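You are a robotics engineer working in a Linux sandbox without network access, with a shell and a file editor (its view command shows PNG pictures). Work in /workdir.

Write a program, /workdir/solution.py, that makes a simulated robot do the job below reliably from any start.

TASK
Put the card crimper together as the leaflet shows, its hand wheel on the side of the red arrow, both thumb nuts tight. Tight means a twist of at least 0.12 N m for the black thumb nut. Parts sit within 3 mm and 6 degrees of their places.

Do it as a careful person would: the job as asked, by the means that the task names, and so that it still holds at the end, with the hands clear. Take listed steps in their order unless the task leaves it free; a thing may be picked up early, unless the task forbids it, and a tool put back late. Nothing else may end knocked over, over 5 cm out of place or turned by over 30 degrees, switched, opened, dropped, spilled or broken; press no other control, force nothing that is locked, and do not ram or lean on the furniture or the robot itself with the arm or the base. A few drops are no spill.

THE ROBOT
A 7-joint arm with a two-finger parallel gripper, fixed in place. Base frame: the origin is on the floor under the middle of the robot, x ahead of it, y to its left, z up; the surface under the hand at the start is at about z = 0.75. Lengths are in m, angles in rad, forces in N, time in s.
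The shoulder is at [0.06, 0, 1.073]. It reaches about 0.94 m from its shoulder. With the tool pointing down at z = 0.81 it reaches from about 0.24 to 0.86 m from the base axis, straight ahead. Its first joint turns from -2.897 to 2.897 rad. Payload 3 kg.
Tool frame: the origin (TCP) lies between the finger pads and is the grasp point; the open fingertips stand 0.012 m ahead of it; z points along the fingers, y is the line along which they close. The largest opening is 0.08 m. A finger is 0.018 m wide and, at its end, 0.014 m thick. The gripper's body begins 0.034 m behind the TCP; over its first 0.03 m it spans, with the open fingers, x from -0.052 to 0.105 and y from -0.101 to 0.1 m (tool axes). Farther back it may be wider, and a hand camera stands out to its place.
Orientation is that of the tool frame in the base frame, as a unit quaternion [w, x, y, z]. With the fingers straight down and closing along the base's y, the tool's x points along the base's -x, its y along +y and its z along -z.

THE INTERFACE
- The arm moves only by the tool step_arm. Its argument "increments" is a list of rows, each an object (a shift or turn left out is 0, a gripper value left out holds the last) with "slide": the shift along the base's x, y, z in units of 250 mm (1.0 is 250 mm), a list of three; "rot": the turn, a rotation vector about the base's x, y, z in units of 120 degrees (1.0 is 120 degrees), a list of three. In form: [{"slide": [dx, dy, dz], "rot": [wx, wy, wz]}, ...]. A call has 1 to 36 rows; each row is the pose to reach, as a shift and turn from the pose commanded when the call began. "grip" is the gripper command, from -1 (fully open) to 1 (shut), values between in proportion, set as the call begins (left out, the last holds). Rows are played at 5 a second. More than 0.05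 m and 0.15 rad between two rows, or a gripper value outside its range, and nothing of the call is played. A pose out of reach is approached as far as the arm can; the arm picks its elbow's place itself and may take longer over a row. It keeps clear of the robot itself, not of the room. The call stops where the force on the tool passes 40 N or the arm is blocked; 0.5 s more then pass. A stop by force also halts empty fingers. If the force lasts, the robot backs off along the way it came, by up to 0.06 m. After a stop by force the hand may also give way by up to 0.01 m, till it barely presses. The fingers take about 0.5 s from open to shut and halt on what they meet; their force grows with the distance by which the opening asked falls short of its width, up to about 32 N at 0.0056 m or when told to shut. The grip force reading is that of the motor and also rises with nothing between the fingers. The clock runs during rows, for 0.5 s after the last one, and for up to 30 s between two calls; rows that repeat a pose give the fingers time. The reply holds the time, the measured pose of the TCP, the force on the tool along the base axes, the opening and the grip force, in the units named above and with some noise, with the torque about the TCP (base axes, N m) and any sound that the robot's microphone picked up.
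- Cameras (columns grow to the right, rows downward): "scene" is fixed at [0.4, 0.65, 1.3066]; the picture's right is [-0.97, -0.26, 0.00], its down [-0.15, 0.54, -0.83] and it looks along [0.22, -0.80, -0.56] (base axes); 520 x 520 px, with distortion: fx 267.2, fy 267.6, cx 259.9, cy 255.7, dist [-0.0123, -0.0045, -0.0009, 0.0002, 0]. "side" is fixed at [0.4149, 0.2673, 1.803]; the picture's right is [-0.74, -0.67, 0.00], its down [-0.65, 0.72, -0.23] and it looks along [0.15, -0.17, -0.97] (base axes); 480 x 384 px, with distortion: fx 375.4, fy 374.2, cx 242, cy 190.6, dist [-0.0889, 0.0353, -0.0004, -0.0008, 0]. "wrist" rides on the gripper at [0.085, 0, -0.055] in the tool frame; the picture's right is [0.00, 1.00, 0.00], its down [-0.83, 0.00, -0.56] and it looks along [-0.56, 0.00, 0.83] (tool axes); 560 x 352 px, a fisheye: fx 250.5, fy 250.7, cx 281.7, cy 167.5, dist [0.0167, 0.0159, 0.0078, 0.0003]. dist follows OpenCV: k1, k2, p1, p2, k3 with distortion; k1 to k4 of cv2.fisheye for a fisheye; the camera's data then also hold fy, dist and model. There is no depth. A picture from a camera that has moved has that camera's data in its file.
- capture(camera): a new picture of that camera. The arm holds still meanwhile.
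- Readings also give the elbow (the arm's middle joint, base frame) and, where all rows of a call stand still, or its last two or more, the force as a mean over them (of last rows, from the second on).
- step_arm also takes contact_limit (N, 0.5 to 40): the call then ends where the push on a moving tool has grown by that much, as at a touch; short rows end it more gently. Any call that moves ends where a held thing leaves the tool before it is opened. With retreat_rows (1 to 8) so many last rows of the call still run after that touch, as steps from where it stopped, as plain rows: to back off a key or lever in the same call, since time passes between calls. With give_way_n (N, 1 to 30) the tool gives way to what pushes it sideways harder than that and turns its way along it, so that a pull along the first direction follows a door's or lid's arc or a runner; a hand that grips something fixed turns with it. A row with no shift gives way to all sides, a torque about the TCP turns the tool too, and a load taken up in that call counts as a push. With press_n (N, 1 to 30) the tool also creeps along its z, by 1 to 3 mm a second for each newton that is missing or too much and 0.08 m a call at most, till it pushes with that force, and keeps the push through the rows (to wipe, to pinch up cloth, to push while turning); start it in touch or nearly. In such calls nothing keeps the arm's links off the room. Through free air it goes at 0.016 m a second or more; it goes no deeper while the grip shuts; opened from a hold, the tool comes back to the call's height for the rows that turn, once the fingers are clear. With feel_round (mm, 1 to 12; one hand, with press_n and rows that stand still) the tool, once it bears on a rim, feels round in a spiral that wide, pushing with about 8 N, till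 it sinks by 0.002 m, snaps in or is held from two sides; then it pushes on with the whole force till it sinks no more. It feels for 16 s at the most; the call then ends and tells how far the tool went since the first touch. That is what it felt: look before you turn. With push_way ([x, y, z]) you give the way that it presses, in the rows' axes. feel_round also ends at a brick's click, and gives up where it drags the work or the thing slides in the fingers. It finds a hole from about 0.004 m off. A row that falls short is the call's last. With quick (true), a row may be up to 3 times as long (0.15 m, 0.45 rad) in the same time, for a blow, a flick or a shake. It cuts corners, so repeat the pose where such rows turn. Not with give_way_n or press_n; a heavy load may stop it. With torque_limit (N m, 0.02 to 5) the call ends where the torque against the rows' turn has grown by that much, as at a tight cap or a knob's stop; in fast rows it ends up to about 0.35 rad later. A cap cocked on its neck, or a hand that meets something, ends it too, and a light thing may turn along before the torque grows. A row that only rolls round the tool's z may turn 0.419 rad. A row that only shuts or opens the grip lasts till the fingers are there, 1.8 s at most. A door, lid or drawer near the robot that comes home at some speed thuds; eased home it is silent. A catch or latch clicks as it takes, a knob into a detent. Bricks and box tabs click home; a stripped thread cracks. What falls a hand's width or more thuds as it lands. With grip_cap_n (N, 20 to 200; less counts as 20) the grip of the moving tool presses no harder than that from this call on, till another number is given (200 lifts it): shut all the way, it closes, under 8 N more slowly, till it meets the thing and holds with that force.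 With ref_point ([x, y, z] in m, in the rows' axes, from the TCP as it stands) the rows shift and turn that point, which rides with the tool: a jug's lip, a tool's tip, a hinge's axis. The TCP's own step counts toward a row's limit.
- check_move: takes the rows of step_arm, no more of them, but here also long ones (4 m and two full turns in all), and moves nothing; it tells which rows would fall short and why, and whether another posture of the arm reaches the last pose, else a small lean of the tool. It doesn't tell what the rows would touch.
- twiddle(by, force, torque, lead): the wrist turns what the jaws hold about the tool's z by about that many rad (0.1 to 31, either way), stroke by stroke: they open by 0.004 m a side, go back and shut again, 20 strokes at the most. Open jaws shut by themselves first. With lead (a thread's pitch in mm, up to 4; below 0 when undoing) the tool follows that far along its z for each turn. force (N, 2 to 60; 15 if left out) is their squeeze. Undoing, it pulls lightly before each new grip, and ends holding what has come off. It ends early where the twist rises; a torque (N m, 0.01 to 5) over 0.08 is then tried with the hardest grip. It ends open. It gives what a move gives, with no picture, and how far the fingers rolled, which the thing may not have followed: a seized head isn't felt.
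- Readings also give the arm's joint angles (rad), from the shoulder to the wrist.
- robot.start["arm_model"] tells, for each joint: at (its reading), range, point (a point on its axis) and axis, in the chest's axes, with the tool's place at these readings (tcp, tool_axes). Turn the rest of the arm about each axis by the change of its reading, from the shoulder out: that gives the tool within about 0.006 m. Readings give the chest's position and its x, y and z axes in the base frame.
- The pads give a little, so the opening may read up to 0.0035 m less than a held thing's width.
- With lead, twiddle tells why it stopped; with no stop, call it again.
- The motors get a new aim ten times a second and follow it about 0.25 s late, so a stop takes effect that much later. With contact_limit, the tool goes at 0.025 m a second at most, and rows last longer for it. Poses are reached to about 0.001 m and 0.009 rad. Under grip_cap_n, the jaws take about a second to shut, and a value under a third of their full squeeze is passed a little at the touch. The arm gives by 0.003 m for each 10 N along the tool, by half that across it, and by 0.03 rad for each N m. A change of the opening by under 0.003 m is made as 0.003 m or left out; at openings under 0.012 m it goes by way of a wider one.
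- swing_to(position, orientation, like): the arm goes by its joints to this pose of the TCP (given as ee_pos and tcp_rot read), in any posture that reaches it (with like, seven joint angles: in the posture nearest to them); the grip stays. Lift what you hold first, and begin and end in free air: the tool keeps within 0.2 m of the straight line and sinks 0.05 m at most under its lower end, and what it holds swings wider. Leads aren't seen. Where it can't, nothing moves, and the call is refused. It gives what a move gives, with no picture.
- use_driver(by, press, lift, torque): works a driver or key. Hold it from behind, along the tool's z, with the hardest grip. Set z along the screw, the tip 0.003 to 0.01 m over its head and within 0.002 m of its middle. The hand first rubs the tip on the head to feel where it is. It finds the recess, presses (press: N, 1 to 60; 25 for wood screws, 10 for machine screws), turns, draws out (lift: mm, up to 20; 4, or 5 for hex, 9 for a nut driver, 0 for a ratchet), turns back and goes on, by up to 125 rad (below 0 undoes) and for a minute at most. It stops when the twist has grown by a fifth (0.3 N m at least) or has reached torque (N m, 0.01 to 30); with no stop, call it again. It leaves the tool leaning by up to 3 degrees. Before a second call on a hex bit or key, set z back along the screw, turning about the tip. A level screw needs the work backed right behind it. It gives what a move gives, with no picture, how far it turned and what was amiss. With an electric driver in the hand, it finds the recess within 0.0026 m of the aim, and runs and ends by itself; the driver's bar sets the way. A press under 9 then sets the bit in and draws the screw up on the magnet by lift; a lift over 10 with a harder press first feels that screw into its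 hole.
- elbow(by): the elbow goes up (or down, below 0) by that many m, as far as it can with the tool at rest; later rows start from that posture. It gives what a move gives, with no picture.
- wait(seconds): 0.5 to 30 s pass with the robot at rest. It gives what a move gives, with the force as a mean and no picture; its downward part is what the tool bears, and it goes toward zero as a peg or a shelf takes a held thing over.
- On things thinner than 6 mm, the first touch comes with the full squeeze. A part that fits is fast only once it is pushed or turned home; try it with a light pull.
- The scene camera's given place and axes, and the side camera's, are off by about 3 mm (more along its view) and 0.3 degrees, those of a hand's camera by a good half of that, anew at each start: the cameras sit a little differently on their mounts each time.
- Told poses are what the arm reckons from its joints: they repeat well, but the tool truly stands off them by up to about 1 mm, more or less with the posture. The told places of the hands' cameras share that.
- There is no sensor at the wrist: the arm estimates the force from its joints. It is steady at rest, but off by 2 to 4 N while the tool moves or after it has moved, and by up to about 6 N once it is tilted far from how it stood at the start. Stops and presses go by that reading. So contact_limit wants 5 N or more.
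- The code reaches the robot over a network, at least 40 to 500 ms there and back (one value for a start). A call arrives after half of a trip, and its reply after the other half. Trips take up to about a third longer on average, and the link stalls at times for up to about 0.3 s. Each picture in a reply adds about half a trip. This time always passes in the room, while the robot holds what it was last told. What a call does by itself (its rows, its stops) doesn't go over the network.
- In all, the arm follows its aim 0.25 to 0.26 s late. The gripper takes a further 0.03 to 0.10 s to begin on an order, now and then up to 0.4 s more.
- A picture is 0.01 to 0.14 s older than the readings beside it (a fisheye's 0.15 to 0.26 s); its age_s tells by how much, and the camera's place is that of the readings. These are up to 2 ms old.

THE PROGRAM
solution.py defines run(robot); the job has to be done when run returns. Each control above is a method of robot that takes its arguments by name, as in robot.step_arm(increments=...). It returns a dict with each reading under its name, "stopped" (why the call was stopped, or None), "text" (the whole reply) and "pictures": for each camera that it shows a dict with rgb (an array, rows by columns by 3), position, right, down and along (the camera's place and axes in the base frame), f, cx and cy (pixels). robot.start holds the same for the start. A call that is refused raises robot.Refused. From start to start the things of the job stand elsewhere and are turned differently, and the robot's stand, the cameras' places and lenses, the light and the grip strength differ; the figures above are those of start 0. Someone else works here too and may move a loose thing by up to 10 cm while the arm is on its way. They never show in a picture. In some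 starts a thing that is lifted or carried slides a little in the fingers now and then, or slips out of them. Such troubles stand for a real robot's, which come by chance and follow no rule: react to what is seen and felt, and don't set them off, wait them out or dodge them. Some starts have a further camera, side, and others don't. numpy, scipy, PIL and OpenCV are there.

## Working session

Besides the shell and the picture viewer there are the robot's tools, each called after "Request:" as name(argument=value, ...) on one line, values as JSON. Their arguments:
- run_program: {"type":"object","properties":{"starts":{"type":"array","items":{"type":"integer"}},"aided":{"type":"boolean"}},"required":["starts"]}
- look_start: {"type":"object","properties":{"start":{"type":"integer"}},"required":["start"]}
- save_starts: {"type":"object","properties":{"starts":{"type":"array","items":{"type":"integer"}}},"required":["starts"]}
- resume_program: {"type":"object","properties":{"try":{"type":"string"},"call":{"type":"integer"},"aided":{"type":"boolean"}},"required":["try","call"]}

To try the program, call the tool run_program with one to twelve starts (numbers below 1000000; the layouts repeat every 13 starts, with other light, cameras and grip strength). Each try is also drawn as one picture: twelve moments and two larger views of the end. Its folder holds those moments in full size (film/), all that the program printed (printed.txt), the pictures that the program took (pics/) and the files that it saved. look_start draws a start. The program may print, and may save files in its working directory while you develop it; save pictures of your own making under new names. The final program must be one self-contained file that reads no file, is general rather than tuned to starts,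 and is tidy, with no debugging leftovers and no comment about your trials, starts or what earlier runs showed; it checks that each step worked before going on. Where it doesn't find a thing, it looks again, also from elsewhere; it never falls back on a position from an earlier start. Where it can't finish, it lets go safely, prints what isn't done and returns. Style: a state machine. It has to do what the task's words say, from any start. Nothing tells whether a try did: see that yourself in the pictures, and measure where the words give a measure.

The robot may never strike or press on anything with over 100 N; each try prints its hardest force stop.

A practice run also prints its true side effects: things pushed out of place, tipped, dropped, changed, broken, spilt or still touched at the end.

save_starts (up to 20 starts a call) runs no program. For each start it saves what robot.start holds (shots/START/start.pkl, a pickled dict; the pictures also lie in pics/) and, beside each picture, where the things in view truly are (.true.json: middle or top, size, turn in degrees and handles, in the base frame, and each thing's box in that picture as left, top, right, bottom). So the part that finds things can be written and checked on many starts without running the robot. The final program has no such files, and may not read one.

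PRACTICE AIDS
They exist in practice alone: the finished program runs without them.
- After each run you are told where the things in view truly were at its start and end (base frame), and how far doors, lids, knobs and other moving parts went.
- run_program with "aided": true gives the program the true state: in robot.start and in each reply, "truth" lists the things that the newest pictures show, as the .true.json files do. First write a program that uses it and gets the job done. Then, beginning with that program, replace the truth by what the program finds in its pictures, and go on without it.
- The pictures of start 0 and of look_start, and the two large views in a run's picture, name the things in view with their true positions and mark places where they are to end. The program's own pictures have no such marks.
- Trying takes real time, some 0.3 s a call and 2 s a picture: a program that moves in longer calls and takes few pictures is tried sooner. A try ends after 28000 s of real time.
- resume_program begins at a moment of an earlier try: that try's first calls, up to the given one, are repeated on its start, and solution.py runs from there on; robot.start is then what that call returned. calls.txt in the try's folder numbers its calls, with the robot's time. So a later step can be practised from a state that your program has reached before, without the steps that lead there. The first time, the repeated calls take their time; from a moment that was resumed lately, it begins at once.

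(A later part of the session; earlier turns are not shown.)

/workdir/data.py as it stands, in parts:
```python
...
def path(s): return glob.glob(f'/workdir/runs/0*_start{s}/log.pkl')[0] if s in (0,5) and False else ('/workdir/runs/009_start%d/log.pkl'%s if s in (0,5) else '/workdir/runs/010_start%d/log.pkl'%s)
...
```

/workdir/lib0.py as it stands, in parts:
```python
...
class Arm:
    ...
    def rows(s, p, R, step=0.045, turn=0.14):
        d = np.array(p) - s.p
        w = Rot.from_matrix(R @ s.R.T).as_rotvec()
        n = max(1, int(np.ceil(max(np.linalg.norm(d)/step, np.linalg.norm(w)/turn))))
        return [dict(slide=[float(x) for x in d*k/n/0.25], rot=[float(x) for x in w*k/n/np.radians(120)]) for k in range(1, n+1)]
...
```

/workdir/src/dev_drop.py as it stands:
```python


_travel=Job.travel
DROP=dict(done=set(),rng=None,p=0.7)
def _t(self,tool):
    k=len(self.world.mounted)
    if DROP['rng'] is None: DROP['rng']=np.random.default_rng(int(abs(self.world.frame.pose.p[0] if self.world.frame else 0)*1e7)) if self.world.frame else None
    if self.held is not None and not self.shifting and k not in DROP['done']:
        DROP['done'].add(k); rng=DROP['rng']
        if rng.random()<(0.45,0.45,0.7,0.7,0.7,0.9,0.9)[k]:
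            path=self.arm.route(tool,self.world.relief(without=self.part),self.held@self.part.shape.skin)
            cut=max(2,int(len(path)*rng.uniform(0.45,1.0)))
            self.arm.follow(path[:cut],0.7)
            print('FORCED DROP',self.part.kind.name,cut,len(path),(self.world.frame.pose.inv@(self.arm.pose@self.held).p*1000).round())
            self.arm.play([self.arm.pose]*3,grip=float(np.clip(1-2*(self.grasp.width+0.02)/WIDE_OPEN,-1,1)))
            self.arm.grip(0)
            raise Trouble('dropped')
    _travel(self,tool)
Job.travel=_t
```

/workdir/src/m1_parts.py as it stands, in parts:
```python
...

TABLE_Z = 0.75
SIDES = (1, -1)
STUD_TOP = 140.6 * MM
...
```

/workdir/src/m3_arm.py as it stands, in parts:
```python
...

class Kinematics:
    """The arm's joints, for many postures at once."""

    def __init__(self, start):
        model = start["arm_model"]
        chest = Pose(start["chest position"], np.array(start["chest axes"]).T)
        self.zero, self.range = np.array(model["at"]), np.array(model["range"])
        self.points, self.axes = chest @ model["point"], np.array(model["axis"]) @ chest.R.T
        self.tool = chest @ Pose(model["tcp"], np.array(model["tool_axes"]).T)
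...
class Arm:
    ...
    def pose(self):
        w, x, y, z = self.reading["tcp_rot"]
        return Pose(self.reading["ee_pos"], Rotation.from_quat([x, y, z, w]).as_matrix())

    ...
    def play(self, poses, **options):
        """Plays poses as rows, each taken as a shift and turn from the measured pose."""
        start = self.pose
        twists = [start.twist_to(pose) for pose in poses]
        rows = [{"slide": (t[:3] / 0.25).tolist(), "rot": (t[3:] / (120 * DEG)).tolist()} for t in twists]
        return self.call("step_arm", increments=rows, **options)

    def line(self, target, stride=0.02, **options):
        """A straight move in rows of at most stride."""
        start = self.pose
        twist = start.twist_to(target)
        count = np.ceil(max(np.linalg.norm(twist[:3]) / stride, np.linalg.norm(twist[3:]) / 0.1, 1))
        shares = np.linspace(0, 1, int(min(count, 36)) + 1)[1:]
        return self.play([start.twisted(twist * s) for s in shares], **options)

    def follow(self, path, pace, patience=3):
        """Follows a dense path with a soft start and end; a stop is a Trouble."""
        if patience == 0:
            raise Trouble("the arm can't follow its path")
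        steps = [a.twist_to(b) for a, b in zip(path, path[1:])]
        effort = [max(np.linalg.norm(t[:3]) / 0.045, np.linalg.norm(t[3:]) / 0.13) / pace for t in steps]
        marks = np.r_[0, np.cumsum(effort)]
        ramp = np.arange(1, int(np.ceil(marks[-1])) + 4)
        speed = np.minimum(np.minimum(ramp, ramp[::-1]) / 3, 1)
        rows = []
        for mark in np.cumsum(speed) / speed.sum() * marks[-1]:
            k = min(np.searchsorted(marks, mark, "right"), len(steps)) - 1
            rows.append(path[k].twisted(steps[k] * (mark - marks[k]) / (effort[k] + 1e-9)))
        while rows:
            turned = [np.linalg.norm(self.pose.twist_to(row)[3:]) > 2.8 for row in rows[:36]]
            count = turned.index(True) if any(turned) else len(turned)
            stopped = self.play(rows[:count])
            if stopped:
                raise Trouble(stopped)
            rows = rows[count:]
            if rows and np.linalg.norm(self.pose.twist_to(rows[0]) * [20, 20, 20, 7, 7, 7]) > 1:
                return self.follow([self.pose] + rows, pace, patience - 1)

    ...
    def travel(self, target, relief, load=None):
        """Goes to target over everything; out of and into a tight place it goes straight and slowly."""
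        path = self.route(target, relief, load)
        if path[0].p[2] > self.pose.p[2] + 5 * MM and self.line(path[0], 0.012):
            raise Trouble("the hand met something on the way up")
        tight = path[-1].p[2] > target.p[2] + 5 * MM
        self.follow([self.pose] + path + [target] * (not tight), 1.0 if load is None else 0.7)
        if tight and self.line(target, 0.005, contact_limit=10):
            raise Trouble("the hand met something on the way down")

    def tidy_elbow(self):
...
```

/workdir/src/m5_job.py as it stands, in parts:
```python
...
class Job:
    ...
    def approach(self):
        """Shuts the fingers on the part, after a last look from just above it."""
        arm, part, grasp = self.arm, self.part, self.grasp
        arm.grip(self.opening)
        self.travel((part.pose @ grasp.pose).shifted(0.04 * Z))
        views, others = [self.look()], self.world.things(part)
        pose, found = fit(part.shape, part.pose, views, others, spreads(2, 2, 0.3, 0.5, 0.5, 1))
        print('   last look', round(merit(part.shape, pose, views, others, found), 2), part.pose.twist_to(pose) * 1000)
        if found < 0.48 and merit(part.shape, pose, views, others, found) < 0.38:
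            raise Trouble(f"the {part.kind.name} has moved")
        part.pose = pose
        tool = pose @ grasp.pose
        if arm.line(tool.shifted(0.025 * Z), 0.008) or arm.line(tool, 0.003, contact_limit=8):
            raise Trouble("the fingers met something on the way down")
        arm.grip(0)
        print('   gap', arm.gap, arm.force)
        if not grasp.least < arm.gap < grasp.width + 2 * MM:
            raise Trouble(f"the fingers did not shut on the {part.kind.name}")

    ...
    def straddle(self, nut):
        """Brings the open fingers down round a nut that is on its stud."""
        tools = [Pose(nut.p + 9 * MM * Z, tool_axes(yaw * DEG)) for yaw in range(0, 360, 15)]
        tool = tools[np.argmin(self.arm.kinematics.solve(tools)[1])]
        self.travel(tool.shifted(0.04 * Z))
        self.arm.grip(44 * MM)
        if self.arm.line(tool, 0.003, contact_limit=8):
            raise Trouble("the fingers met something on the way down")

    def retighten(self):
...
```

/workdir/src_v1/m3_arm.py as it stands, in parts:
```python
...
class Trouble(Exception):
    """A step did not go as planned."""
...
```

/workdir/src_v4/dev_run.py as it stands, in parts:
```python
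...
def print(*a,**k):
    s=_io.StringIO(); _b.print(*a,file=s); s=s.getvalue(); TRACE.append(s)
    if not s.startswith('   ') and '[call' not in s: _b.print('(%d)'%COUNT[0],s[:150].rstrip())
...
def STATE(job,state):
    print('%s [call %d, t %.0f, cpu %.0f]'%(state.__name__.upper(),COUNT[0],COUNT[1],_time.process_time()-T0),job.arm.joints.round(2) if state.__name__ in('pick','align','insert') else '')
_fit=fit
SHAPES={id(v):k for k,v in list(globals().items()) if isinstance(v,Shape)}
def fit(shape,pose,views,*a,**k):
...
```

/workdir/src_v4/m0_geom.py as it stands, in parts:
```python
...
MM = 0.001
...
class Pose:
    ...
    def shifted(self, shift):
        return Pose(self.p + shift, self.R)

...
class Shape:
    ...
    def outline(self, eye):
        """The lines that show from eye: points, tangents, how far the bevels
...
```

```bash
cd /workdir && sed -n 470,545p runs/022_start1/trace.txt | cut -c1-200; cat src/m2b_find.py
```

```text
   fittings [0.13 0.09 0.19 0.67]
   fittings [0.06 0.57 0.09 0.11]
HAUL [call 901, t 1982, cpu 298] 
CHOOSE [call 901, t 1982, cpu 298] 
EXAMINE [call 901, t 1982, cpu 298] 
   examine thumb nut 0.06 [263.01  27.83 761.5 ] [-0.7  -0.71 -0.  ]
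examine: the thumb nut is not where it was seen
RECOVER [call 906, t 1998, cpu 300] 
SWEEP [call 908, t 2004, cpu 300] 
   frame 0.58 True [-0.39 -0.71 -4.18 -1.79 -2.86  9.45]
OVERVIEW [call 921, t 2025, cpu 301] 
CALIBRATE [call 938, t 2048, cpu 301] 
   found 0.72308284 0.6893496141882084 mount [-0.89 -0.98  3.49 -0.96 -0.62  1.66]
    thumb nut 0.47 [284.96 -71.3  764.73]
    thumb nut 0.44 [284.27 -32.42 769.69]
    thumb nut 0.39 [276.83  26.29 771.31]
    thumb nut 0.47 [274.88  48.6  764.05]
    thumb nut 0.46 [275.84  45.84 762.26]
    thumb nut 0.0 [ 832.5  -598.12  775.6 ]
    thumb nut 0.82 [ 481.35 -382.04  883.63]
    board 0.64 [ 354.97 -600.71  749.6 ]
    board 0.55 [ 722.68 -189.03  749.75]
   fittings [0.11 0.08 0.16 0.71]
   fittings [0.05 0.56 0.08 0.09]
HAUL [call 947, t 2066, cpu 311] 
CHOOSE [call 947, t 2066, cpu 311] 
EXAMINE [call 947, t 2066, cpu 311] 
   examine thumb nut 0.77 [ 480.97 -382.04  883.78] [-0.  0.  1.]
   plan 0.0 False [0. 0. 7.] [ 0.  0. -1.] 0.043 [ 0.43 -0.34  0.88]
PICK [call 952, t 2085, cpu 313] [-0.75  0.22  0.03  2.06 -0.08  0.92 -0.64]
   last look 0.71 [-0.27 -1.12  0.2   2.53 -2.    0.01]
   gap 0.0255 [0.  1.8 1.6]
ALIGN [call 959, t 2101, cpu 314] [-0.97  0.27  0.23  2.14 -0.08  0.74 -2.83]
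FORCED DROP thumb nut 27 29 [  2. -57. 167.]
   [961 step_arm] None ['heard: thud'] {'wrist_force': [0.1, 0.8, 0.5], 'mean force': [0.22, 0.88, 0.47], 'ft_torque': [-0.12, 0.16, -0.01], 'finger_gap': 0.0475, "joints allow a turn about the tool's
align: dropped
RECOVER [call 962, t 2110, cpu 314] 
OVERVIEW [call 965, t 2114, cpu 314] 
   frame 0.66 True [ 0.6  -0.4  -1.29 -0.97 -3.99  1.38]
CALIBRATE [call 982, t 2135, cpu 315] 
   found 0.7039717 0.6284847723342856 mount [-0.89 -0.98  3.49 -0.96 -0.62  1.66]
    thumb nut 0.78 [ 391.24 -434.5   756.43]
    board 0.66 [ 354.66 -599.29  749.54]
    board 0.57 [ 722.71 -188.77  749.93]
   fittings [0.12 0.1  0.19 0.71]
   fittings [0.06 0.64 0.11 0.12]
HAUL [call 991, t 2156, cpu 322] 
CHOOSE [call 991, t 2156, cpu 322] 
EXAMINE [call 991, t 2156, cpu 322] 
   examine thumb nut 0.82 [ 390.66 -435.18  757.67] [ 0.  0. -1.]
   plan 7.07 True [-0.23  0.13 -8.49] [ 0.08 -0.04  1.  ] 0.043 [ 0.36 -0.52  0.77]
FORCED DRAG thumb nut [  2. -94.   8.] [ 0.  0. -1.]
   drag [-65.05  25.85  -0.02] [-0.46 -0.33  1.33  2.    0.68 -4.45] [ 0. -0. -1.] [-0.3  0.7  1.3]
   dragged [0.9 1.7 6.3]
OVERVIEW [call 1004, t 2208, cpu 331] 
   frame 0.68 True [-0.06 -0.26 -1.21 -1.02 -2.97  2.5 ]
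CALIBRATE [call 1021, t 2230, cpu 332] 
   found 0.7515746 0.697734682352377 mount [-0.89 -0.98  3.49 -0.96 -0.62  1.66]
    thumb nut 0.85 [ 327.97 -410.47  754.56]
    board 0.61 [ 354.86 -600.53  749.68]
    board 0.56 [ 722.51 -188.9   749.93]
   fittings [0.13 0.11 0.19 0.72]
   fittings [0.04 0.59 0.1  0.11]
HAUL [call 1030, t 2248, cpu 338] 
CHOOSE [call 1030, t 2248, cpu 338] 
EXAMINE [call 1030, t 2248, cpu 338] 
   examine thumb nut 0.84 [ 327.26 -410.37  758.43] [ 0.  0. -1.]
   plan 5.97 True [-0.63 -1.1  -8.22] [0.21 0.37 0.91] 0.043 [ 0.36 -0.52  0.77]
PICK [call 1039, t 2270, cpu 346] [-0.71  0.31 -0.26  2.38  0.04  0.54 -0.7 ]
   last look 0.83 [-0.47  0.09 -0.35  1.75 -0.84  0.01]
   gap 0.0265 [0.2 0.7 0.8]
SET_DOWN [call 1048, t 2294, cpu 346] 
   hold 0 [0.88 0.82 0.83] [-0.28  0.21 -0.07  0.99  0.15 -0.46]
CHOOSE [call 1055, t 2310, cpu 347] 
EXAMINE [call 1055, t 2310, cpu 347] 
   examine thumb nut 0.51 [ 355.77 -516.18  775.75] [0.99 0.06 0.09]


# ----------------------------------------------------------------------------
# Finding things
# ----------------------------------------------------------------------------

class Kind:
    """What to look for. Each rest is a way to lie: a turn, the height of the origin
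    over what bears it, and after how many degrees of yaw it looks the same again.
    What bears it is one of the floors or, if it has fallen onto the frame, of the perches."""

    def __init__(self, name, count, shape, stuff, rests, floors, perches, width, doubt, sure=0.6):
        self.name, self.count, self.shape, self.stuff = name, count, shape, stuff
        self.floors, self.perches, self.width = np.array(floors) * MM, np.array(perches) * MM, width * MM
        self.sure, self.doubt = sure, doubt
        self.small = shape.radius < 0.05
        stride = 20 if self.small else 10
        self.rests = [Pose(Z * (TABLE_Z + height * MM), turn(yaw * DEG * Z) @ turn(np.array(tilt) * DEG))
                      for tilt, height, period in rests for yaw in range(0, period, stride)]
        self.height = np.mean([rest.p[2] for rest in self.rests])


LEVEL = (0, 0, 0)
ON_TABLE = spreads(20, 20, 0.3, 0.1, 0.1, 10)
FLAT = spreads(10, 10, 10, 0.03, 0.03, 10)
LOOSE = spreads(10, 10, 10, 10, 10, 10)
FRAME_KIND = Kind("frame", 1, FRAME, "green", [(LEVEL, 0, 180)], [0], [], 110, ON_TABLE)
BOARD_KIND = Kind("board", 2, BOARD, "wood", [(LEVEL, 0, 180)], [0], [], 150, ON_TABLE, 0.42)
WHEEL_KIND = Kind("hand wheel roller", 1, WHEEL_ROLLER, "red", [(LEVEL, 18, 360)], [2, 10, 18], [80, 90], 30, LOOSE)
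PLAIN_KIND = Kind("plain roller", 1, PLAIN_ROLLER, "steel", [(LEVEL, 18, 180)], [0, 8, 17], [80, 90], 50, LOOSE)
BRIDGE_KIND = Kind("bridge", 1, BRIDGE, "green", [(LEVEL, 5, 180)], [0, 8, 16], [116, 128, 140], 56, LOOSE, 0.66)
BLOCK_KIND = Kind("brass block", 2, BLOCK, "brass",
                  [(LEVEL, 15, 180), ((180, 0, 0), 15, 180), ((90, 0, 0), 9.4, 360), ((0, 90, 0), 11.6, 360)],
                  [0, 4, 8, 14], [94, 102], 20, LOOSE, 0.45)
NUT_KIND = Kind("thumb nut", 2, NUT, "black",
                [(LEVEL, 8.5, 1), ((180, 0, 0), 8.5, 1), ((42, 0, 0), 11.6, 360), ((90, 0, 0), 13.4, 360)],
                [0, 4, 8, 14], [126], 22, LOOSE)


def spots(kind, views, others, height, hub):
    """Yields the places at a height where the views agree on most of the kind's stuff;
    those near the hub come first."""
    cell = 5 * MM
    xy = np.stack(np.mgrid[-0.4:1.15:cell, -1.05:1.05:cell], -1)
    places = np.dstack([xy, np.full(xy.shape[:2], height)])
    total, weight = np.zeros((2,) + xy.shape[:2], np.float32)
    for view in views:
        span = np.linalg.norm(places - view.eye.p, axis=2)
        near = span < 0.75
        closeness = view.shows(places[near], others) / span[near] ** 2
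        total[near] += closeness * sample(view.stuff[kind.stuff], view.pixel(places[near]))
        weight[near] += closeness
    centre, around = (cv2.GaussianBlur(total / (weight + 1), (0, 0), k * kind.width / cell) for k in (0.3, 0.9))
    share = (centre - 1.25 * around) * (np.linalg.norm(xy, axis=2) > 0.28)
    if hub is not None:
        share *= 1 - ramp(np.linalg.norm(places - hub, axis=2), 0.45, 0.85)
    while share.max() > 0.06:
        place = places[np.unravel_index(share.argmax(), share.shape)]
        share[np.linalg.norm(places - place, axis=2) < 0.8 * kind.width] = 0
        yield place


def best_views(views, place, radius):
    """Up to four views that show all within the radius of the place, and show it large."""
    around = place + lattice(radius / 2, 2, [0])
    worth = np.array([sample(v.clear, v.pixel(around)).mean() ** 2 / np.linalg.norm(place - v.eye.p) for v in views])
    return [views[k] for k in np.argsort(-worth)[:4] if worth[k] >= 0.2 * worth.max()]


def lattice(step, count, heights):
    return np.array(list(itertools.product(*[np.arange(-count, count + 1) * step] * 2, heights)))


def best_try(shape, poses, shifts, blur, views, others):
    """For each pose, its best agreement over the shifts and the pose so shifted; the best first."""
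    tries = []
    for pose in poses:
        scores = agreement(shape, pose, views, others, shifts, blur) * vacant(shape, pose, shifts, others)
        tries.append((scores.max(), pose.shifted(shifts[scores.argmax()])))
    return sorted(tries, key=lambda t: -t[0])


def vacant(shape, pose, shifts, others):
    """Whether the shape's core keeps out of the other things, for each shift."""
    core = pose @ (shape.solids[0].mid + np.outer((-0.8, 0, 0.8), shape.solids[0].half * X))
    free = np.ones(len(shifts), bool)
    for other in others:
        near = np.linalg.norm(other.pose.p - pose.p) < other.shape.radius + shape.radius + 0.05
        if near and (other.shape is not BOARD or shape is BOARD):
            free &= other.shape.distance(other.pose.inv @ (core + shifts[:, None])).min(1) > 1 * MM
    return free


def merit(shape, pose, views, others, found):
    """From 0 to 1: how sure it is that the shape stands at the pose."""
    return np.sqrt(found * agreement(shape, pose, views, others)[0])


def rate(shape, pose, views, others):
    """The merit of a pose as it is."""
    return merit(shape, pose, views, others, fit(shape, pose, views, others, [1e-6] * 6, (1.5,))[1])


def stands_out(shape, pose, views, others):
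    """Whether the views agree better with the shape at the pose than at any place round it."""
    shifts = lattice(4 * MM, 10, [0]) @ pose.R.T
    scores = agreement(shape, pose, views, others, shifts, 2 * MM)
    return scores[len(shifts) // 2] > 1.1 * scores[np.linalg.norm(shifts, axis=1) > 6 * MM].max()


def settle(kind, pose, views, others, reaches=(5, 4, 3, 2, 1.5), doubt=None):
    """The pose fitted to the views, and its merit."""
    pose, found = fit(kind.shape, pose, views, others, kind.doubt if doubt is None else doubt, reaches)
    possible = vacant(kind.shape, pose, np.zeros((1, 3)), others)[0] and (pose @ kind.shape.solids[0].mid)[2] > TABLE_Z
    return pose, merit(kind.shape, pose, views, others, found) * possible


def locate(kind, views, others, place, span, by_wheel=False):
    """The pose near the place that agrees best with the views, and its merit."""
    shape, step = kind.shape, span / 4
    floors = kind.perches if len(kind.perches) and place[2] > TABLE_Z + 0.07 else kind.floors
    poses = [rest.shifted(np.r_[place[:2], floors[0]] - by_wheel * rest.R @ shape.solids[-1].mid) for rest in kind.rests]
    tries = best_try(shape, poses, lattice(step, 4, floors - floors[0]), step / 2, views[:3], others)
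    if kind.small:
        return max((settle(kind, pose, views, others) for _, pose in tries[:8]), key=lambda r: r[1])
    results = []
    nods = np.array((-1, 0, 1) if len(floors) > 1 else (0,))
    for _, pose in tries[:3]:
        for fine in (1 / 2, 1 / 4):
            lengthwise = np.outer(np.arange(-12, 13) * fine * 7 * MM, pose.R[:, 0])
            pose = best_try(shape, [pose], lengthwise, fine * step, views, others)[0][1]
            turns = [pose.twisted(np.r_[0, 0, 0, (a * Z + b * pose.R[:, 1]) * fine * 7 * DEG])
                     for a in (-1, 0, 1) for b in nods]
            shifts = lattice(fine * step, 2, nods * fine * 8 * MM)
            pose = best_try(shape, turns, shifts, fine * step / 2, views, others)[0][1]
        results.append(settle(kind, pose, views, others, (3, 2, 1.5)))
    return max(results, key=lambda r: r[1])


def measure(kind, guess, views, others):
    """The pose of a part from close views, and its merit. One that seems to lie
    almost flat is taken to lie flat, unless the views speak against that."""
    pose, score = max(locate(kind, views, others, guess.p, 0.012 + 0.1 * kind.shape.radius),
                      settle(kind, guess, views, others), key=lambda result: result[1])
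    up = max((pose.R @ rest.R[2] for rest in kind.rests), key=lambda way: way[2])
    if angle_between(up, Z) < 5 * DEG:
        flat = settle(kind, Pose(pose.p, shortest_turn(up, Z) @ pose.R), views, others, (3, 2, 1.5), FLAT)
        if flat[1] > score - 0.03:
            return flat
    return pose, score


def relief_points(first, second):
    """Points above the table, from the parallax between two views a few cm apart."""
    a, b = (np.clip(view.rgb.mean(2), 0, 255).astype(np.uint8) for view in (first, second))
    mask = cv2.erode(first.clear.astype(np.uint8), np.ones((15, 15)), borderValue=0)
    corners = cv2.goodFeaturesToTrack(a, 900, 0.004, 4, mask=mask)
    if corners is None:
        return np.zeros((0, 3))
    u = first.rays(corners[:, 0])
    guess = second.pixel(first.eye.p + u * np.clip((TABLE_Z + 0.04 - first.eye.p[2]) / u[:, 2:], 0.2, 0.6))
    guess = guess.astype(np.float32).reshape(corners.shape)
    tracked, ok, error = cv2.calcOpticalFlowPyrLK(a, b, corners, guess, winSize=(11, 11), maxLevel=2,
                                                  flags=cv2.OPTFLOW_USE_INITIAL_FLOW)
    v = second.rays(tracked[:, 0])
    across = np.cross(u, v)
    depth = np.sum(np.cross(second.eye.p - first.eye.p, v) * across, 1) / (np.sum(across ** 2, 1) + 1e-12)
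    points = first.eye.p + u * depth[:, None]
    good = (ok[:, 0] > 0) & (error[:, 0] < 10) & (depth > 0.1) & (depth < 0.8)
    good &= np.linalg.norm(second.pixel(points) - tracked[:, 0], axis=1) < 0.6
    good &= sample(cv2.erode(second.clear, np.ones((11, 11))), tracked[:, 0]) > 0.99
    return points[good & (points[:, 2] > TABLE_Z + 0.015) & (points[:, 2] < TABLE_Z + 0.3)]


def leaning_sheet(points):
    """The pose of the leaning sheet that most of the points lie on, from the middle of its foot."""
    best = np.zeros((0, 3))
    for yaw in np.arange(0, 360, 0.5) * DEG:
        R = turn(yaw * Z) @ turn(LEAFLET_SLOPE * X)
        depths = points @ R[:, 2]
        order = np.argsort(depths)
        counts = np.searchsorted(depths[order], depths[order] + 10 * MM) - np.arange(len(points))
        if counts.max(initial=0) > len(best):
            best, axes = points[order[counts.argmax():][:counts.max()]], R
    if len(best) < 40:
        return None
    sheet = best[np.linalg.norm(best - np.median(best, 0), axis=1) < 0.33]
    foot = sheet.mean(0) + axes[:, 1] * (TABLE_Z - sheet[:, 2].mean()) / axes[2, 1]
    ends = np.percentile((sheet - foot) @ axes[:, 0], (1, 99))
    return Pose(foot + axes[:, 0] * ends.mean(), axes)


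def sheet_by_border(pose, views):
    """The sheet's pose near the given one at which it is brightest against what lies round it."""
    corners = np.array([(-210, 303, 0), (-210, 2, 0), (210, 2, 0), (210, 303, 0)]) * MM
    border = np.vstack([np.linspace(a, b, 25) for a, b in zip(corners, corners[1:])])
    outward = np.repeat([-X, -Y, X], 25, axis=0)
    for step in (4 * MM, 1 * MM):
        poses = [pose.twisted(np.r_[shift, k * step * 5 * Z]) for shift in lattice(step, 8, [0]) for k in range(-4, 5)]
        rims = [np.array([p @ (border + side * (step + 2 * MM) * outward) for p in poses]) for side in (-1, 1)]
        contrast = 0
        for view in views:
            inner, outer = (sample(view.stuff["paper"], view.pixel(rim)) for rim in rims)
            contrast += np.sum(np.clip(inner - outer, -0.3, 0.3) * (sample(view.clear, view.pixel(rims[1])) > 0.99), 1)
        pose = poses[np.argmax(contrast)]
    return pose
```

```bash
cd /workdir && sed -n 76,225p src/m0_geom.py; cat src/m2_vision.py
```

```text
class Solid:
    """A convex prism along one of the axes: a box, or a rod if it has a radius."""

    def __init__(self, lo, hi, stuff=None, bevel=0.0, rod_axis=None):
        self.mid, self.half = (hi + lo) / 2 * MM, np.abs(hi - lo) / 2 * MM
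        self.stuff, self.bevel, self.rod_axis = stuff, bevel * MM, rod_axis
        if rod_axis is not None:
            self.axis, self.u, self.v = np.roll(np.eye(3), -rod_axis, axis=0)
            self.radius, self.reach = self.half @ self.u, self.half @ self.axis

    def distance(self, points):
        """Signed distance of points from the surface."""
        d = points - self.mid
        if self.rod_axis is None:
            q = np.abs(d) - self.half
        else:
            q = np.stack([np.abs(d @ self.axis) - self.reach,
                          np.hypot(d @ self.u, d @ self.v) - self.radius], -1)
        return np.linalg.norm(np.maximum(q, 0), axis=-1) + np.minimum(q.max(-1), 0)

    def entry(self, eye, rays, grow=0.0):
        """How far along each unit ray from eye the solid begins (inf if it is missed)."""
        o = eye - self.mid
        rays = np.where(np.abs(rays) < 1e-9, 1e-9, rays)
        a, b = (-self.half - grow - o) / rays, (self.half + grow - o) / rays
        near, far = np.minimum(a, b).max(-1), np.maximum(a, b).min(-1)
        if self.rod_axis is not None:
            ou, ov, du, dv = o @ self.u, o @ self.v, rays @ self.u, rays @ self.v
            qa, qb = du * du + dv * dv, ou * du + ov * dv
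            disc = qb * qb - qa * (ou * ou + ov * ov - (self.radius + grow) ** 2)
            root = np.sqrt(np.maximum(disc, 0))
            near = np.maximum(near, (-qb - root) / qa)
            far = np.where(disc > 0, np.minimum(far, (-qb + root) / qa), -1)
        return np.where((near < far) & (far > 0), near, np.inf)

    def ring(self, count):
        a = np.arange(count)[:, None] * 2 * np.pi / count
        return np.cos(a) * self.u + np.sin(a) * self.v

    def edges(self, spacing):
        """Rows of point, tangent and the two face normals along the sharp edges."""
        rows = []
        if self.rod_axis is not None:
            for out in self.ring(max(12, int(round(2 * np.pi * self.radius / spacing)))):
                for side in (-1, 1):
                    point = self.mid + out * self.radius + side * self.reach * self.axis
                    rows.append((point, np.cross(self.axis, out), out, side * self.axis))
            return rows
        for k in range(3):
            along, u, v = np.roll(np.eye(3), -k, axis=0)
            for s in spread(self.half[k], spacing):
                for a, b in itertools.product((-1, 1), repeat=2):
                    rows.append((self.mid + s * along + (a * u + b * v) * self.half,
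                                 along, a * u, b * v))
        return rows

    def flanks(self, eye, spacing):
        """Points and tangents on the two lines that bound a rod as seen from eye."""
        o = eye - self.mid
        o = o - (o @ self.axis) * self.axis
        c = self.radius / (np.linalg.norm(o) + 1e-9)
        if c >= 1:
            return np.zeros((0, 3)), np.zeros((0, 3))
        across = np.sqrt(1 - c * c) * np.cross(self.axis, unit(o))
        line = self.mid + spread(self.reach, spacing)[:, None] * self.axis
        points = np.vstack([line + self.radius * (c * unit(o) + s * across) for s in (-1, 1)])
        return points, np.tile(self.axis, (len(points), 1))

    def skin(self, spacing):
        """Points all over the surface."""
        counts = np.maximum(2, np.ceil(2 * self.half / spacing).astype(int) + 1)
        grid = np.stack(np.meshgrid(*[np.linspace(-1, 1, n) for n in counts]), -1).reshape(-1, 3)
        grid = grid[np.abs(grid).max(1) > 0.999]
        if self.rod_axis is not None:
            a, b = grid @ self.u, grid @ self.v
            scale = np.maximum(np.abs(a), np.abs(b)) / (np.hypot(a, b) + 1e-9)
            grid = grid * np.where(self.axis > 0, 1, scale[:, None])
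        return self.mid + grid * self.half


def spread(half, spacing):
    """Evenly spread places between -half and half that keep off the ends."""
    count = max(1, int(round(2 * half / spacing)))
    return ((np.arange(count) + 0.5) / count * 2 - 1) * half


def box(xs, ys, zs, stuff=None, bevel=0.0):
    """A box from its spans in mm."""
    return Solid(*np.array([xs, ys, zs], float).T, stuff, bevel)


def rod(axis, span, radius, stuff=None, bevel=0.0, at=(0, 0, 0)):
    """A cylinder along an axis (0 to 2), in mm."""
    lo, hi = np.array(at, float) - radius, np.array(at, float) + radius
    lo[axis], hi[axis] = span
    return Solid(lo, hi, stuff, bevel, axis)


class Shape:
    """A rigid thing made of solids, with its bores given as rods."""

    def __init__(self, solids, spacing=3 * MM, bores=()):
        self.solids, self.spacing = solids, spacing
        self.skin = np.vstack([s.skin(2 * spacing) for s in solids])
        self.radius = np.linalg.norm(self.skin, axis=1).max()
        rows = [s.edges(spacing) for s in solids]
        bevels = np.concatenate([[s.bevel] * len(r) for s, r in zip(solids, rows)])
        rows = np.vstack(rows)
        point, n1, n2 = rows[:, 0], 0.3 * MM * rows[:, 2], 0.3 * MM * rows[:, 3]
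        a, b, c = (self.distance(point + d) < 0 for d in (n1 - n2, n2 - n1, n1 + n2))
        ridge, groove = ~a & ~b & ~c, (a != b) & c
        self.edges, self.bevels = rows[ridge | groove], (bevels * ridge)[ridge | groove]
        self.rims = np.array([row for s in bores for row in s.edges(spacing / 2)]).reshape(-1, 4, 3)

    def distance(self, points):
        return np.min([s.distance(points) for s in self.solids], axis=0)

    def cast(self, eye, rays, grow=0.0):
        """The distance along each ray to the shape, and the index of the solid met (or -1)."""
        entries = np.array([s.entry(eye, rays, grow) for s in self.solids])
        depth = entries.min(0)
        return depth, np.where(np.isfinite(depth), entries.argmin(0), -1)

    def outline(self, eye):
        """The lines that show from eye: points, tangents, how far the bevels
        move them, and which of them are the rims of bores. A face that is
        seen at a grazing angle mirrors what is behind it, so its far edge is left out."""
        facing = np.sum(unit(eye - self.edges[:, :1]) * self.edges[:, 2:], 2).max(1) > GRAZING
        points, tangents, n1, n2 = self.edges[facing].transpose(1, 0, 2)
        sight = eye - points
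        side = unit(np.cross(sight, tangents))
        side *= np.sign(np.sum(side * (n1 + n2), 1))[:, None]
        bounding = np.sum(sight * n1, 1) * np.sum(sight * n2, 1) < 0
        bulge = np.where(bounding[:, None], side, unit(n1 + n2))
        insets = (bulge - n1 - n2) * self.bevels[facing, None]
        flanks = [s.flanks(eye, self.spacing) for s in self.solids if s.rod_axis is not None]
        rims = self.rims[np.sum(unit(eye - self.rims[:, 0]) * self.rims[:, 3], 1) > 0.3]
        points = np.vstack([points] + [p for p, _ in flanks] + [rims[:, 0]])
        tangents = np.vstack([tangents] + [t for _, t in flanks] + [rims[:, 1]])
        insets = np.vstack([insets, np.zeros((len(points) - len(insets), 3))])
        is_rim = np.arange(len(points)) >= len(points) - len(rims)
        span = np.linalg.norm(points - eye, axis=1)
        shown = self.cast(eye, (points - eye) / span[:, None], -0.15 * MM)[0] > span
        return points[shown], tangents[shown], insets[shown], is_rim[shown]


# ----------------------------------------------------------------------------
# Seeing: pictures, and fitting shapes to them
# ----------------------------------------------------------------------------

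def ramp(x, lo, hi):
    return np.clip((x - lo) / (hi - lo), 0, 1)


def sample(image, pixels):
    """The image at any array of (column, row) places; zero outside it."""
    flat = np.asarray(pixels, np.float32).reshape(-1, 2)
    padded = np.vstack([flat, np.zeros((-len(flat) % 512 + 512, 2), np.float32)]).reshape(-1, 512, 2)
    values = cv2.remap(image, padded, None, cv2.INTER_LINEAR).reshape(-1, *image.shape[2:])
    return values[:len(flat)].reshape(np.shape(pixels)[:-1] + image.shape[2:])


class Camera:
    """The wrist camera: its fisheye lens, its mount on the tool and its colour cast."""

    def __init__(self, picture):
        self.focal = np.array([picture["f"], picture["fy"]])
        self.centre = np.array([picture["cx"], picture["cy"]])
        self.bend = np.r_[np.array(picture["dist"])[3::-1], 1]
        rows, columns = picture["rgb"].shape[:2]
        self.rays = self.ray(np.dstack(np.meshgrid(np.arange(columns), np.arange(rows))))
        self.mount, self.greys, self.masks = CAMERA_MOUNT, [], {}

    def pixel(self, points):
        r = np.hypot(points[..., 0], points[..., 1]) + 1e-12
        angle = np.arctan2(r, points[..., 2])
        scale = angle * np.polyval(self.bend, angle * angle) / r
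        return points[..., :2] * scale[..., None] * self.focal + self.centre

    def ray(self, pixels):
        m = (pixels - self.centre) / self.focal
        angle = bent = np.linalg.norm(m, axis=-1, keepdims=True)
        for _ in range(12):
            angle = bent / np.polyval(self.bend, angle * angle)
        return np.concatenate([unit(m) * np.sin(angle), np.cos(angle)], -1)

    def clear(self, gap=None):
        """1 where the picture shows the room; 0 in the dark corners, on the hand's body
        and, if their gap is given, on the fingers."""
        key = gap and round(gap, 3)
        if key not in self.masks:
            rays = self.rays @ CAMERA_MOUNT.R.T
            solids = HAND_BODY[:2] + ([] if key is None else fingers(key))
            free = np.all([np.isinf(s.entry(CAMERA_MOUNT.p, rays, 1.2 * MM)) for s in solids], 0)
            free &= self.rays[..., 2] > np.cos(61 * DEG)
            self.masks[key] = cv2.erode(free.astype(np.float32), np.ones((3, 3)), borderValue=0)
        return self.masks[key]


class View:
    """One picture, with the tool's pose and the stuff that each pixel seems to show."""

    def __init__(self, camera, picture, tcp, gap):
        axes = np.array([picture["right"], picture["down"], picture["along"]]).T
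        self.tool = Pose(tcp, Rotation.from_matrix(axes @ CAMERA_MOUNT.R.T).as_matrix())
        self.camera, self.clear = camera, camera.clear(gap)
        self.rgb = cv2.GaussianBlur(picture["rgb"].astype(np.float32), (0, 0), 0.7)
        shown = self.rgb[self.clear > 0][::7]
        grey = shown[(shown.min(1) > 0.75 * shown.max(1)) & (shown[:, 1] > 80)]
        if len(grey):
            camera.greys.append(np.median(grey, 0))

    @property
    def eye(self):
        return self.tool @ self.camera.mount

    def in_hand(self):
        """The same view in the tool's axes, with what lies in front of the fingers."""
        view = copy.copy(self)
        view.tool, view.clear = Pose(), self.camera.clear()
        vars(view).pop("stuff", None)
        return view

    def hide(self, shape, pose):
        """Leaves out the pixels that a held part covers."""
        rays = self.camera.rays[::2, ::2] @ (pose.R.T @ self.eye.R).T
        free = np.isinf(shape.cast(pose.inv @ self.eye.p, rays, 0.5 * MM)[0]).astype(np.float32)
        self.clear = self.clear * cv2.erode(cv2.resize(free, self.clear.shape[::-1]), np.ones((3, 3)))

    def pixel(self, points):
        return self.camera.pixel(self.eye.inv @ points)

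    def rays(self, pixels):
        return self.camera.ray(pixels) @ self.eye.R.T

    def tone(self):
        """The picture with its dark parts lifted and its colours stressed, to show edges."""
        lifted = 16 * np.sqrt(self.rgb + 4)
        return lifted + 1.5 * (lifted - lifted.mean(2, keepdims=True))

    def stuff(self):
        """For each stuff, how much each pixel looks like it (0 to 1)."""
        red, light, blue = np.log((self.rgb + 4) / (np.median(self.camera.greys, 0) + 4)).transpose(2, 0, 1)
        warm, yellow = red - light, light - blue
        plain = 1 - ramp(np.hypot(warm, 0.8 * yellow), 0.14, 0.26)
        shade = cv2.blur(np.clip(light, -0.45, 0.15), (61, 61)) - light
        slope = np.hypot(*np.gradient(cv2.GaussianBlur(light, (0, 0), 0.7)))
        busy = cv2.GaussianBlur(np.minimum(slope, 0.06) * plain, (0, 0), 1.5) - np.median(slope)
        maps = {"green": ramp(-warm, 0.06, 0.2) * ramp(yellow + 0.12 * warm, -0.01, 0.04),
                "red": ramp(warm - 0.6 * yellow, 0.25, 0.55),
                "brass": ramp(yellow, 0.48, 0.68) * ramp(warm, 0.03, 0.13),
                "wood": ramp(yellow, 0.14, 0.24) * ramp(warm, 0.07, 0.15) * ramp(-yellow, -0.68, -0.48),
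                "black": ramp(shade, 0.3, 0.55) * (1 - ramp(np.hypot(warm, yellow), 0.22, 0.34)),
                "steel": ramp(busy, 0.004, 0.025) * plain * ramp(light, -1.1, -0.8)}
        maps["paper"] = ramp(cv2.morphologyEx(light, cv2.MORPH_CLOSE, np.ones((5, 5))), -0.3, 0.6)
        maps["glare"] = ramp(self.rgb.max(2), 220, 245)
        return {name: (m * self.clear).astype(np.float32) for name, m in maps.items()}

    def shows(self, points, others):
        """Which points are in the picture and not behind the hand or the other things."""
        shown = sample(self.clear, self.pixel(points)) > 0.99
        sight = points - self.eye.p
        span, rays = np.linalg.norm(sight, axis=1), unit(sight)
        for other in others:
            eye, offset = other.pose.inv @ self.eye.p, other.pose.p - self.eye.p
            near = shown & (offset @ offset - (rays @ offset) ** 2 < other.shape.radius ** 2)
            if near.any():
                shown[near] = other.shape.cast(eye, rays[near] @ other.pose.R)[0] > span[near] - 1.5 * MM
        return shown

    def outline(self, shape, pose, others):
        """The shape's lines that show: points in its axes, their pixels, the normals
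        there, and the share of its near side that they make up."""
        eye = pose.inv @ self.eye.p
        points, tangents, insets, _ = shape.outline(eye)
        keep = np.abs(np.sum(unit(points - eye) * tangents, 1)) < 0.97
        facing = keep.sum()
        keep &= self.shows(pose @ points, others)
        points, tangents = (points + insets)[keep], tangents[keep]
        pixels = self.pixel(pose @ points)
        along = unit(self.pixel(pose @ (points + 0.1 * MM * tangents)) - pixels)
        return points, pixels, along[:, ::-1] * [1, -1], len(points) / max(facing, 1)

    def sides(self, shape, pose, pixels, gaps):
        """The shape's stuff (or "none") that should show on either side of each pixel."""
        names = np.array([s.stuff for s in shape.solids] + ["none"])
        return [names[shape.cast(pose.inv @ self.eye.p, self.rays(pixels + k * gaps) @ pose.R)[1]] for k in SIDES]

    def edges(self, pixels, normals, reach):
        """How far along each normal the likeliest edge lies, and how clear it is (0 to 1)."""
        steps = np.arange(-reach - 1.5, reach + 1.51, 0.5)
        line = pixels[:, None] + steps[:, None] * normals[:, None]
        along = (normals[:, ::-1] * [1, -1])[:, None]
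        profile = sum(sample(self.tone, line + k * along) for k in (-1, 0, 1)) / 3
        slope = np.linalg.norm(profile[:, 2:] - profile[:, :-2], axis=2)
        before, here, after = slope[:, :-2], slope[:, 1:-1], slope[:, 2:]
        steps, line = steps[2:-2], line[:, 2:-2]
        peaks = here * ((here >= before) & (here > after)) * (sample(self.clear, line) > 0.99)
        best = np.argmax(np.sqrt(peaks) * np.exp(-0.5 * (steps / reach) ** 2), 1)
        a, b, c, peak = (m[np.arange(len(best)), best] for m in (before, here, after, peaks))
        return steps[best] + 0.25 * np.clip((a - c) / (a - 2 * b + c - 1e-9), -2, 2), ramp(peak, 2, 9)

    def motion(self, points):
        """How each point's pixel moves as the point does: an array of 2 by 3 matrices."""
        base = self.pixel(points)
        return np.stack([self.pixel(points + 0.1 * MM * axis) - base for axis in (X, Y, Z)], -1) / (0.1 * MM)

    def agreement(self, shape, pose, shifts, blur, others):
        """How well the picture agrees with the shape at the pose moved by each shift,
        and the share of its outline that shows."""
        points, pixels, normals, share = self.outline(shape, pose, others)
        if len(points) < 12:
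            return np.zeros(len(shifts)), 0.0
        few = slice(None, None, 1 + len(points) // 200)
        points, pixels, normals = points[few], pixels[few], normals[few]
        motion = self.motion(pose @ points)
        gap = np.maximum(1.3, blur * np.linalg.norm(motion[:, 0], axis=1))[:, None] * normals
        moved = (shifts @ motion.reshape(-1, 3).T).reshape(len(shifts), -1, 2) + pixels
        sides = self.sides(shape, pose, pixels, gap)
        contrast = np.linalg.norm(sample(self.tone, moved + gap) - sample(self.tone, moved - gap), axis=2)
        evidence = np.zeros(moved.shape[:2], np.float32)
        for k, here, there in ((1, *sides), (-1, *sides[::-1])):
            for name in set(here) - {"none"}:
                own = np.flatnonzero(here == name)
                inside = sample(self.stuff[name], moved[:, own] + k * gap[own])
                outside = sample(self.stuff[name], moved[:, own] - (3 if name == "steel" else 1) * k * gap[own])
                edge = contrast[:, own] / (contrast[:, own] + 10)
                if name == "brass":
                    inside = np.maximum(inside, edge * sample(self.stuff["glare"], moved[:, own] + k * gap[own]))
                rim = there[own] != name
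                evidence[:, own] += np.where(rim, inside * (1 - outside + edge), inside * (0.25 + edge)) / 2
        return evidence.mean(1), share


def agreement(shape, pose, views, others, shifts=np.zeros((1, 3)), blur=0.0):
    """The mean agreement of the views (0 to about 1); what is hidden counts a little against it."""
    scores, shares = zip(*[view.agreement(shape, pose, shifts, blur, others) for view in views])
    return np.array(shares) @ np.array(scores) / (0.8 * sum(shares) + 0.2 * len(views))


def fit(shape, pose, views, others, doubt, reaches=(5, 3, 2, 1.5), camera=None, prior=None):
    """Moves the pose till the shape's lines lie on the edges in the views.

    doubt is how far the pose may be from the prior: six spreads, of shift and of turn.
    With a camera given, its mount is corrected as well.
    Returns the pose and the share of the lines that found an edge.
    """
    prior = prior or pose
    trust = 1 / np.array(doubt) ** 2
    found = 0.0
    for reach in reaches:
        sightings = []
        for view in views:
            points, pixels, normals, _ = view.outline(shape, pose, others)
            offsets, clarity = view.edges(pixels, normals, reach)
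            sightings.append((view, points, pixels + offsets[:, None] * normals, normals, clarity))
        clarity = np.concatenate([s[-1] for s in sightings])
        if len(clarity) < 12:
            return pose, 0.0
        for _ in range(3):
            slopes, misses = [], []
            for view, points, edges, normals, _ in sightings:
                points = pose @ points
                pull = np.einsum("ni,nij->nj", normals, view.motion(points))
                mount = -np.hstack([pull @ view.tool.R, np.cross(points - view.eye.p, pull) @ view.tool.R])
                slopes.append(np.hstack([pull, np.cross(points - pose.p, pull), mount * (camera is not None)]))
                misses.append(np.sum((edges - view.pixel(points)) * normals, 1))
            slopes, misses = np.vstack(slopes), np.concatenate(misses)
            weights = clarity / (1 + (misses / (0.1 + 0.25 * reach)) ** 2)
            A, b = slopes.T @ (slopes * weights[:, None]), slopes.T @ (misses * weights)
            A[:6, :6] += np.diag(trust)
            b[:6] += trust * pose.twist_to(prior)
            firmness = 1 / np.repeat([2 * MM, 0.5 * DEG], 3) ** 2
            A[6:, 6:] += np.diag(firmness)
            if camera:
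                b[6:] += firmness * camera.mount.twist_to(CAMERA_MOUNT)
            step = np.linalg.solve(A, b)
            pose = pose.twisted(step[:6])
            if camera:
                camera.mount = camera.mount.twisted(step[6:])
        found = np.mean(clarity * (np.abs(misses) < 0.9))
    return pose, found
```

```bash
cd /workdir && python3 - <<'EOF'
import re
def sub(f,a,b):
    s=open(f).read(); assert s.count(a)==1,(f,a,s.count(a)); open(f,'w').write(s.replace(a,b))
sub('src/m3_arm.py','''        if path[0].p[2] > self.pose.p[2] + 5 * MM and self.line(path[0], 0.012):
            raise Trouble("the hand met something on the way up")
        tight = path[-1].p[2] > target.p[2] + 5 * MM
        self.follow([self.pose] + path + [target] * (not tight), 1.0 if load is None else 0.7)
        if tight and self.line(target, 0.005, contact_limit=10):
            raise Trouble("the hand met something on the way down")
''','''        if path[0].p[2] > self.pose.p[2] + 5 * MM:
            insist(self.line(path[0], 0.012))
        tight = path[-1].p[2] > target.p[2] + 5 * MM
        self.follow([self.pose] + path + [target] * (not tight), 1.0 if load is None else 0.7)
        if tight:
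            insist(self.line(target, 0.005, contact_limit=10))
''')
sub('src/m3_arm.py','''            stopped = self.play(rows[:count])
            if stopped:
                raise Trouble(stopped)
''','''            insist(self.play(rows[:count]))
''')
sub('src/m3_arm.py','''class Kinematics:''','''def insist(stopped):
    """A move that has to run to its end: its stop is a Trouble."""
    if stopped:
        raise Trouble(stopped)


class Kinematics:''')
sub('src/m3_arm.py','"""Follows a dense path with a soft start and end; a stop is a Trouble."""','"""Follows a dense path with a soft start and end."""')
sub('src/m5_job.py','''        if arm.line(tool.shifted(0.025 * Z), 0.008) or arm.line(tool, 0.003, contact_limit=8):
            raise Trouble("the fingers met something on the way down")
''','''        insist(arm.line(tool.shifted(0.025 * Z), 0.008))
        insist(arm.line(tool, 0.003, contact_limit=8))
''')
sub('src/m5_job.py','''        if self.arm.line(tool, 0.003, contact_limit=8):
            raise Trouble("the fingers met something on the way down")
''','''        insist(self.arm.line(tool, 0.003, contact_limit=8))
''')
sub('src/m5_job.py','''        if stopped:
            raise Trouble("the frame does not slide")
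''','''        insist(stopped)
''')
sub('src/m2b_find.py','(np.linalg.norm(xy, axis=2) > 0.28)','(np.linalg.norm(xy, axis=2) > STAND_RADIUS)')
sub('src/m1_parts.py','TABLE_Z = 0.75\n','TABLE_Z, STAND_RADIUS = 0.75, 0.33\n')
sub('src/m0_geom.py','''        """The lines that show from eye: points, tangents, how far the bevels
        move them, and which of them are the rims of bores. A face that is
        seen at a grazing angle mirrors what is behind it, so its far edge is left out."""''','''        """The lines that show from eye: points, tangents, and how far the bevels move them.
        A face that is seen at a grazing angle mirrors what is behind it, so its far edge is left out."""''')
sub('src/m0_geom.py','''        is_rim = np.arange(len(points)) >= len(points) - len(rims)
''','')
sub('src/m0_geom.py','insets[shown], is_rim[shown]','insets[shown]')
sub('src/m2_vision.py','points, tangents, insets, _ = shape.outline(eye)','points, tangents, insets = shape.outline(eye)')
sub('src/m3_arm.py','''    @property
    def force(self):
        return np.array(self.reading["wrist_force"])

''','')
sub('src/dev_run.py','_fit=fit\n','Arm.force=property(lambda s: np.array(s.reading["wrist_force"]))\n_fit=fit\n')
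sub('src/dev_drop.py','self.arm.follow(path[:cut],0.7)','self.arm.follow([self.arm.pose]+path[:cut],0.7)')
EOF
grep -n "\.outline(" src/*.py
cat > final.sh <<'EOF'
#!/bin/bash
cd /workdir
cat src/{m0_geom,m1_parts,m2_vision,m2b_find,m2c_world,m3_arm,m4_plan,m5_job}.py | grep -v "^ *print('   " | grep -v "STATE(self, state)" > solution.py
python3 -c "import runpy; runpy.run_path('solution.py')"
EOF
chmod +x final.sh; ./final.sh; grep -n "print(" solution.py; python3 -m pyflakes solution.py; awk 'length>120' solution.py | wc -l; wc solution.py
python3 - <<'EOF'
import re,collections
s=open('/workdir/solution.py').read()
c=collections.Counter(re.findall(r'[A-Za-z_]\w*',s))
names=re.findall(r'def (\w+)',s)+re.findall(r'^([A-Z_]+)\b',s,re.M)+re.findall(r'self\.(\w+)',s)
print([n for n in set(names) if c[n]<2])
EOF
./b.sh
```

```text
src/m2_vision.py:133:        points, tangents, insets = shape.outline(eye)
src/m2_vision.py:169:        points, pixels, normals, share = self.outline(shape, pose, others)
src/m2_vision.py:212:            points, pixels, normals, _ = view.outline(shape, pose, others)
1471:                print(f"{state.__name__}: {trouble}")
1805:        print(f"verify: {step.name} is not home")
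1834:            print("The crimper is together and both thumb nuts are tight.")
1837:            print("Not done: " + ", ".join(left + ["the last check of the thumb nuts"]))
7
 1870 11805 94380 solution.py
['__matmul__']
python3.13: No module named pyflakes
```

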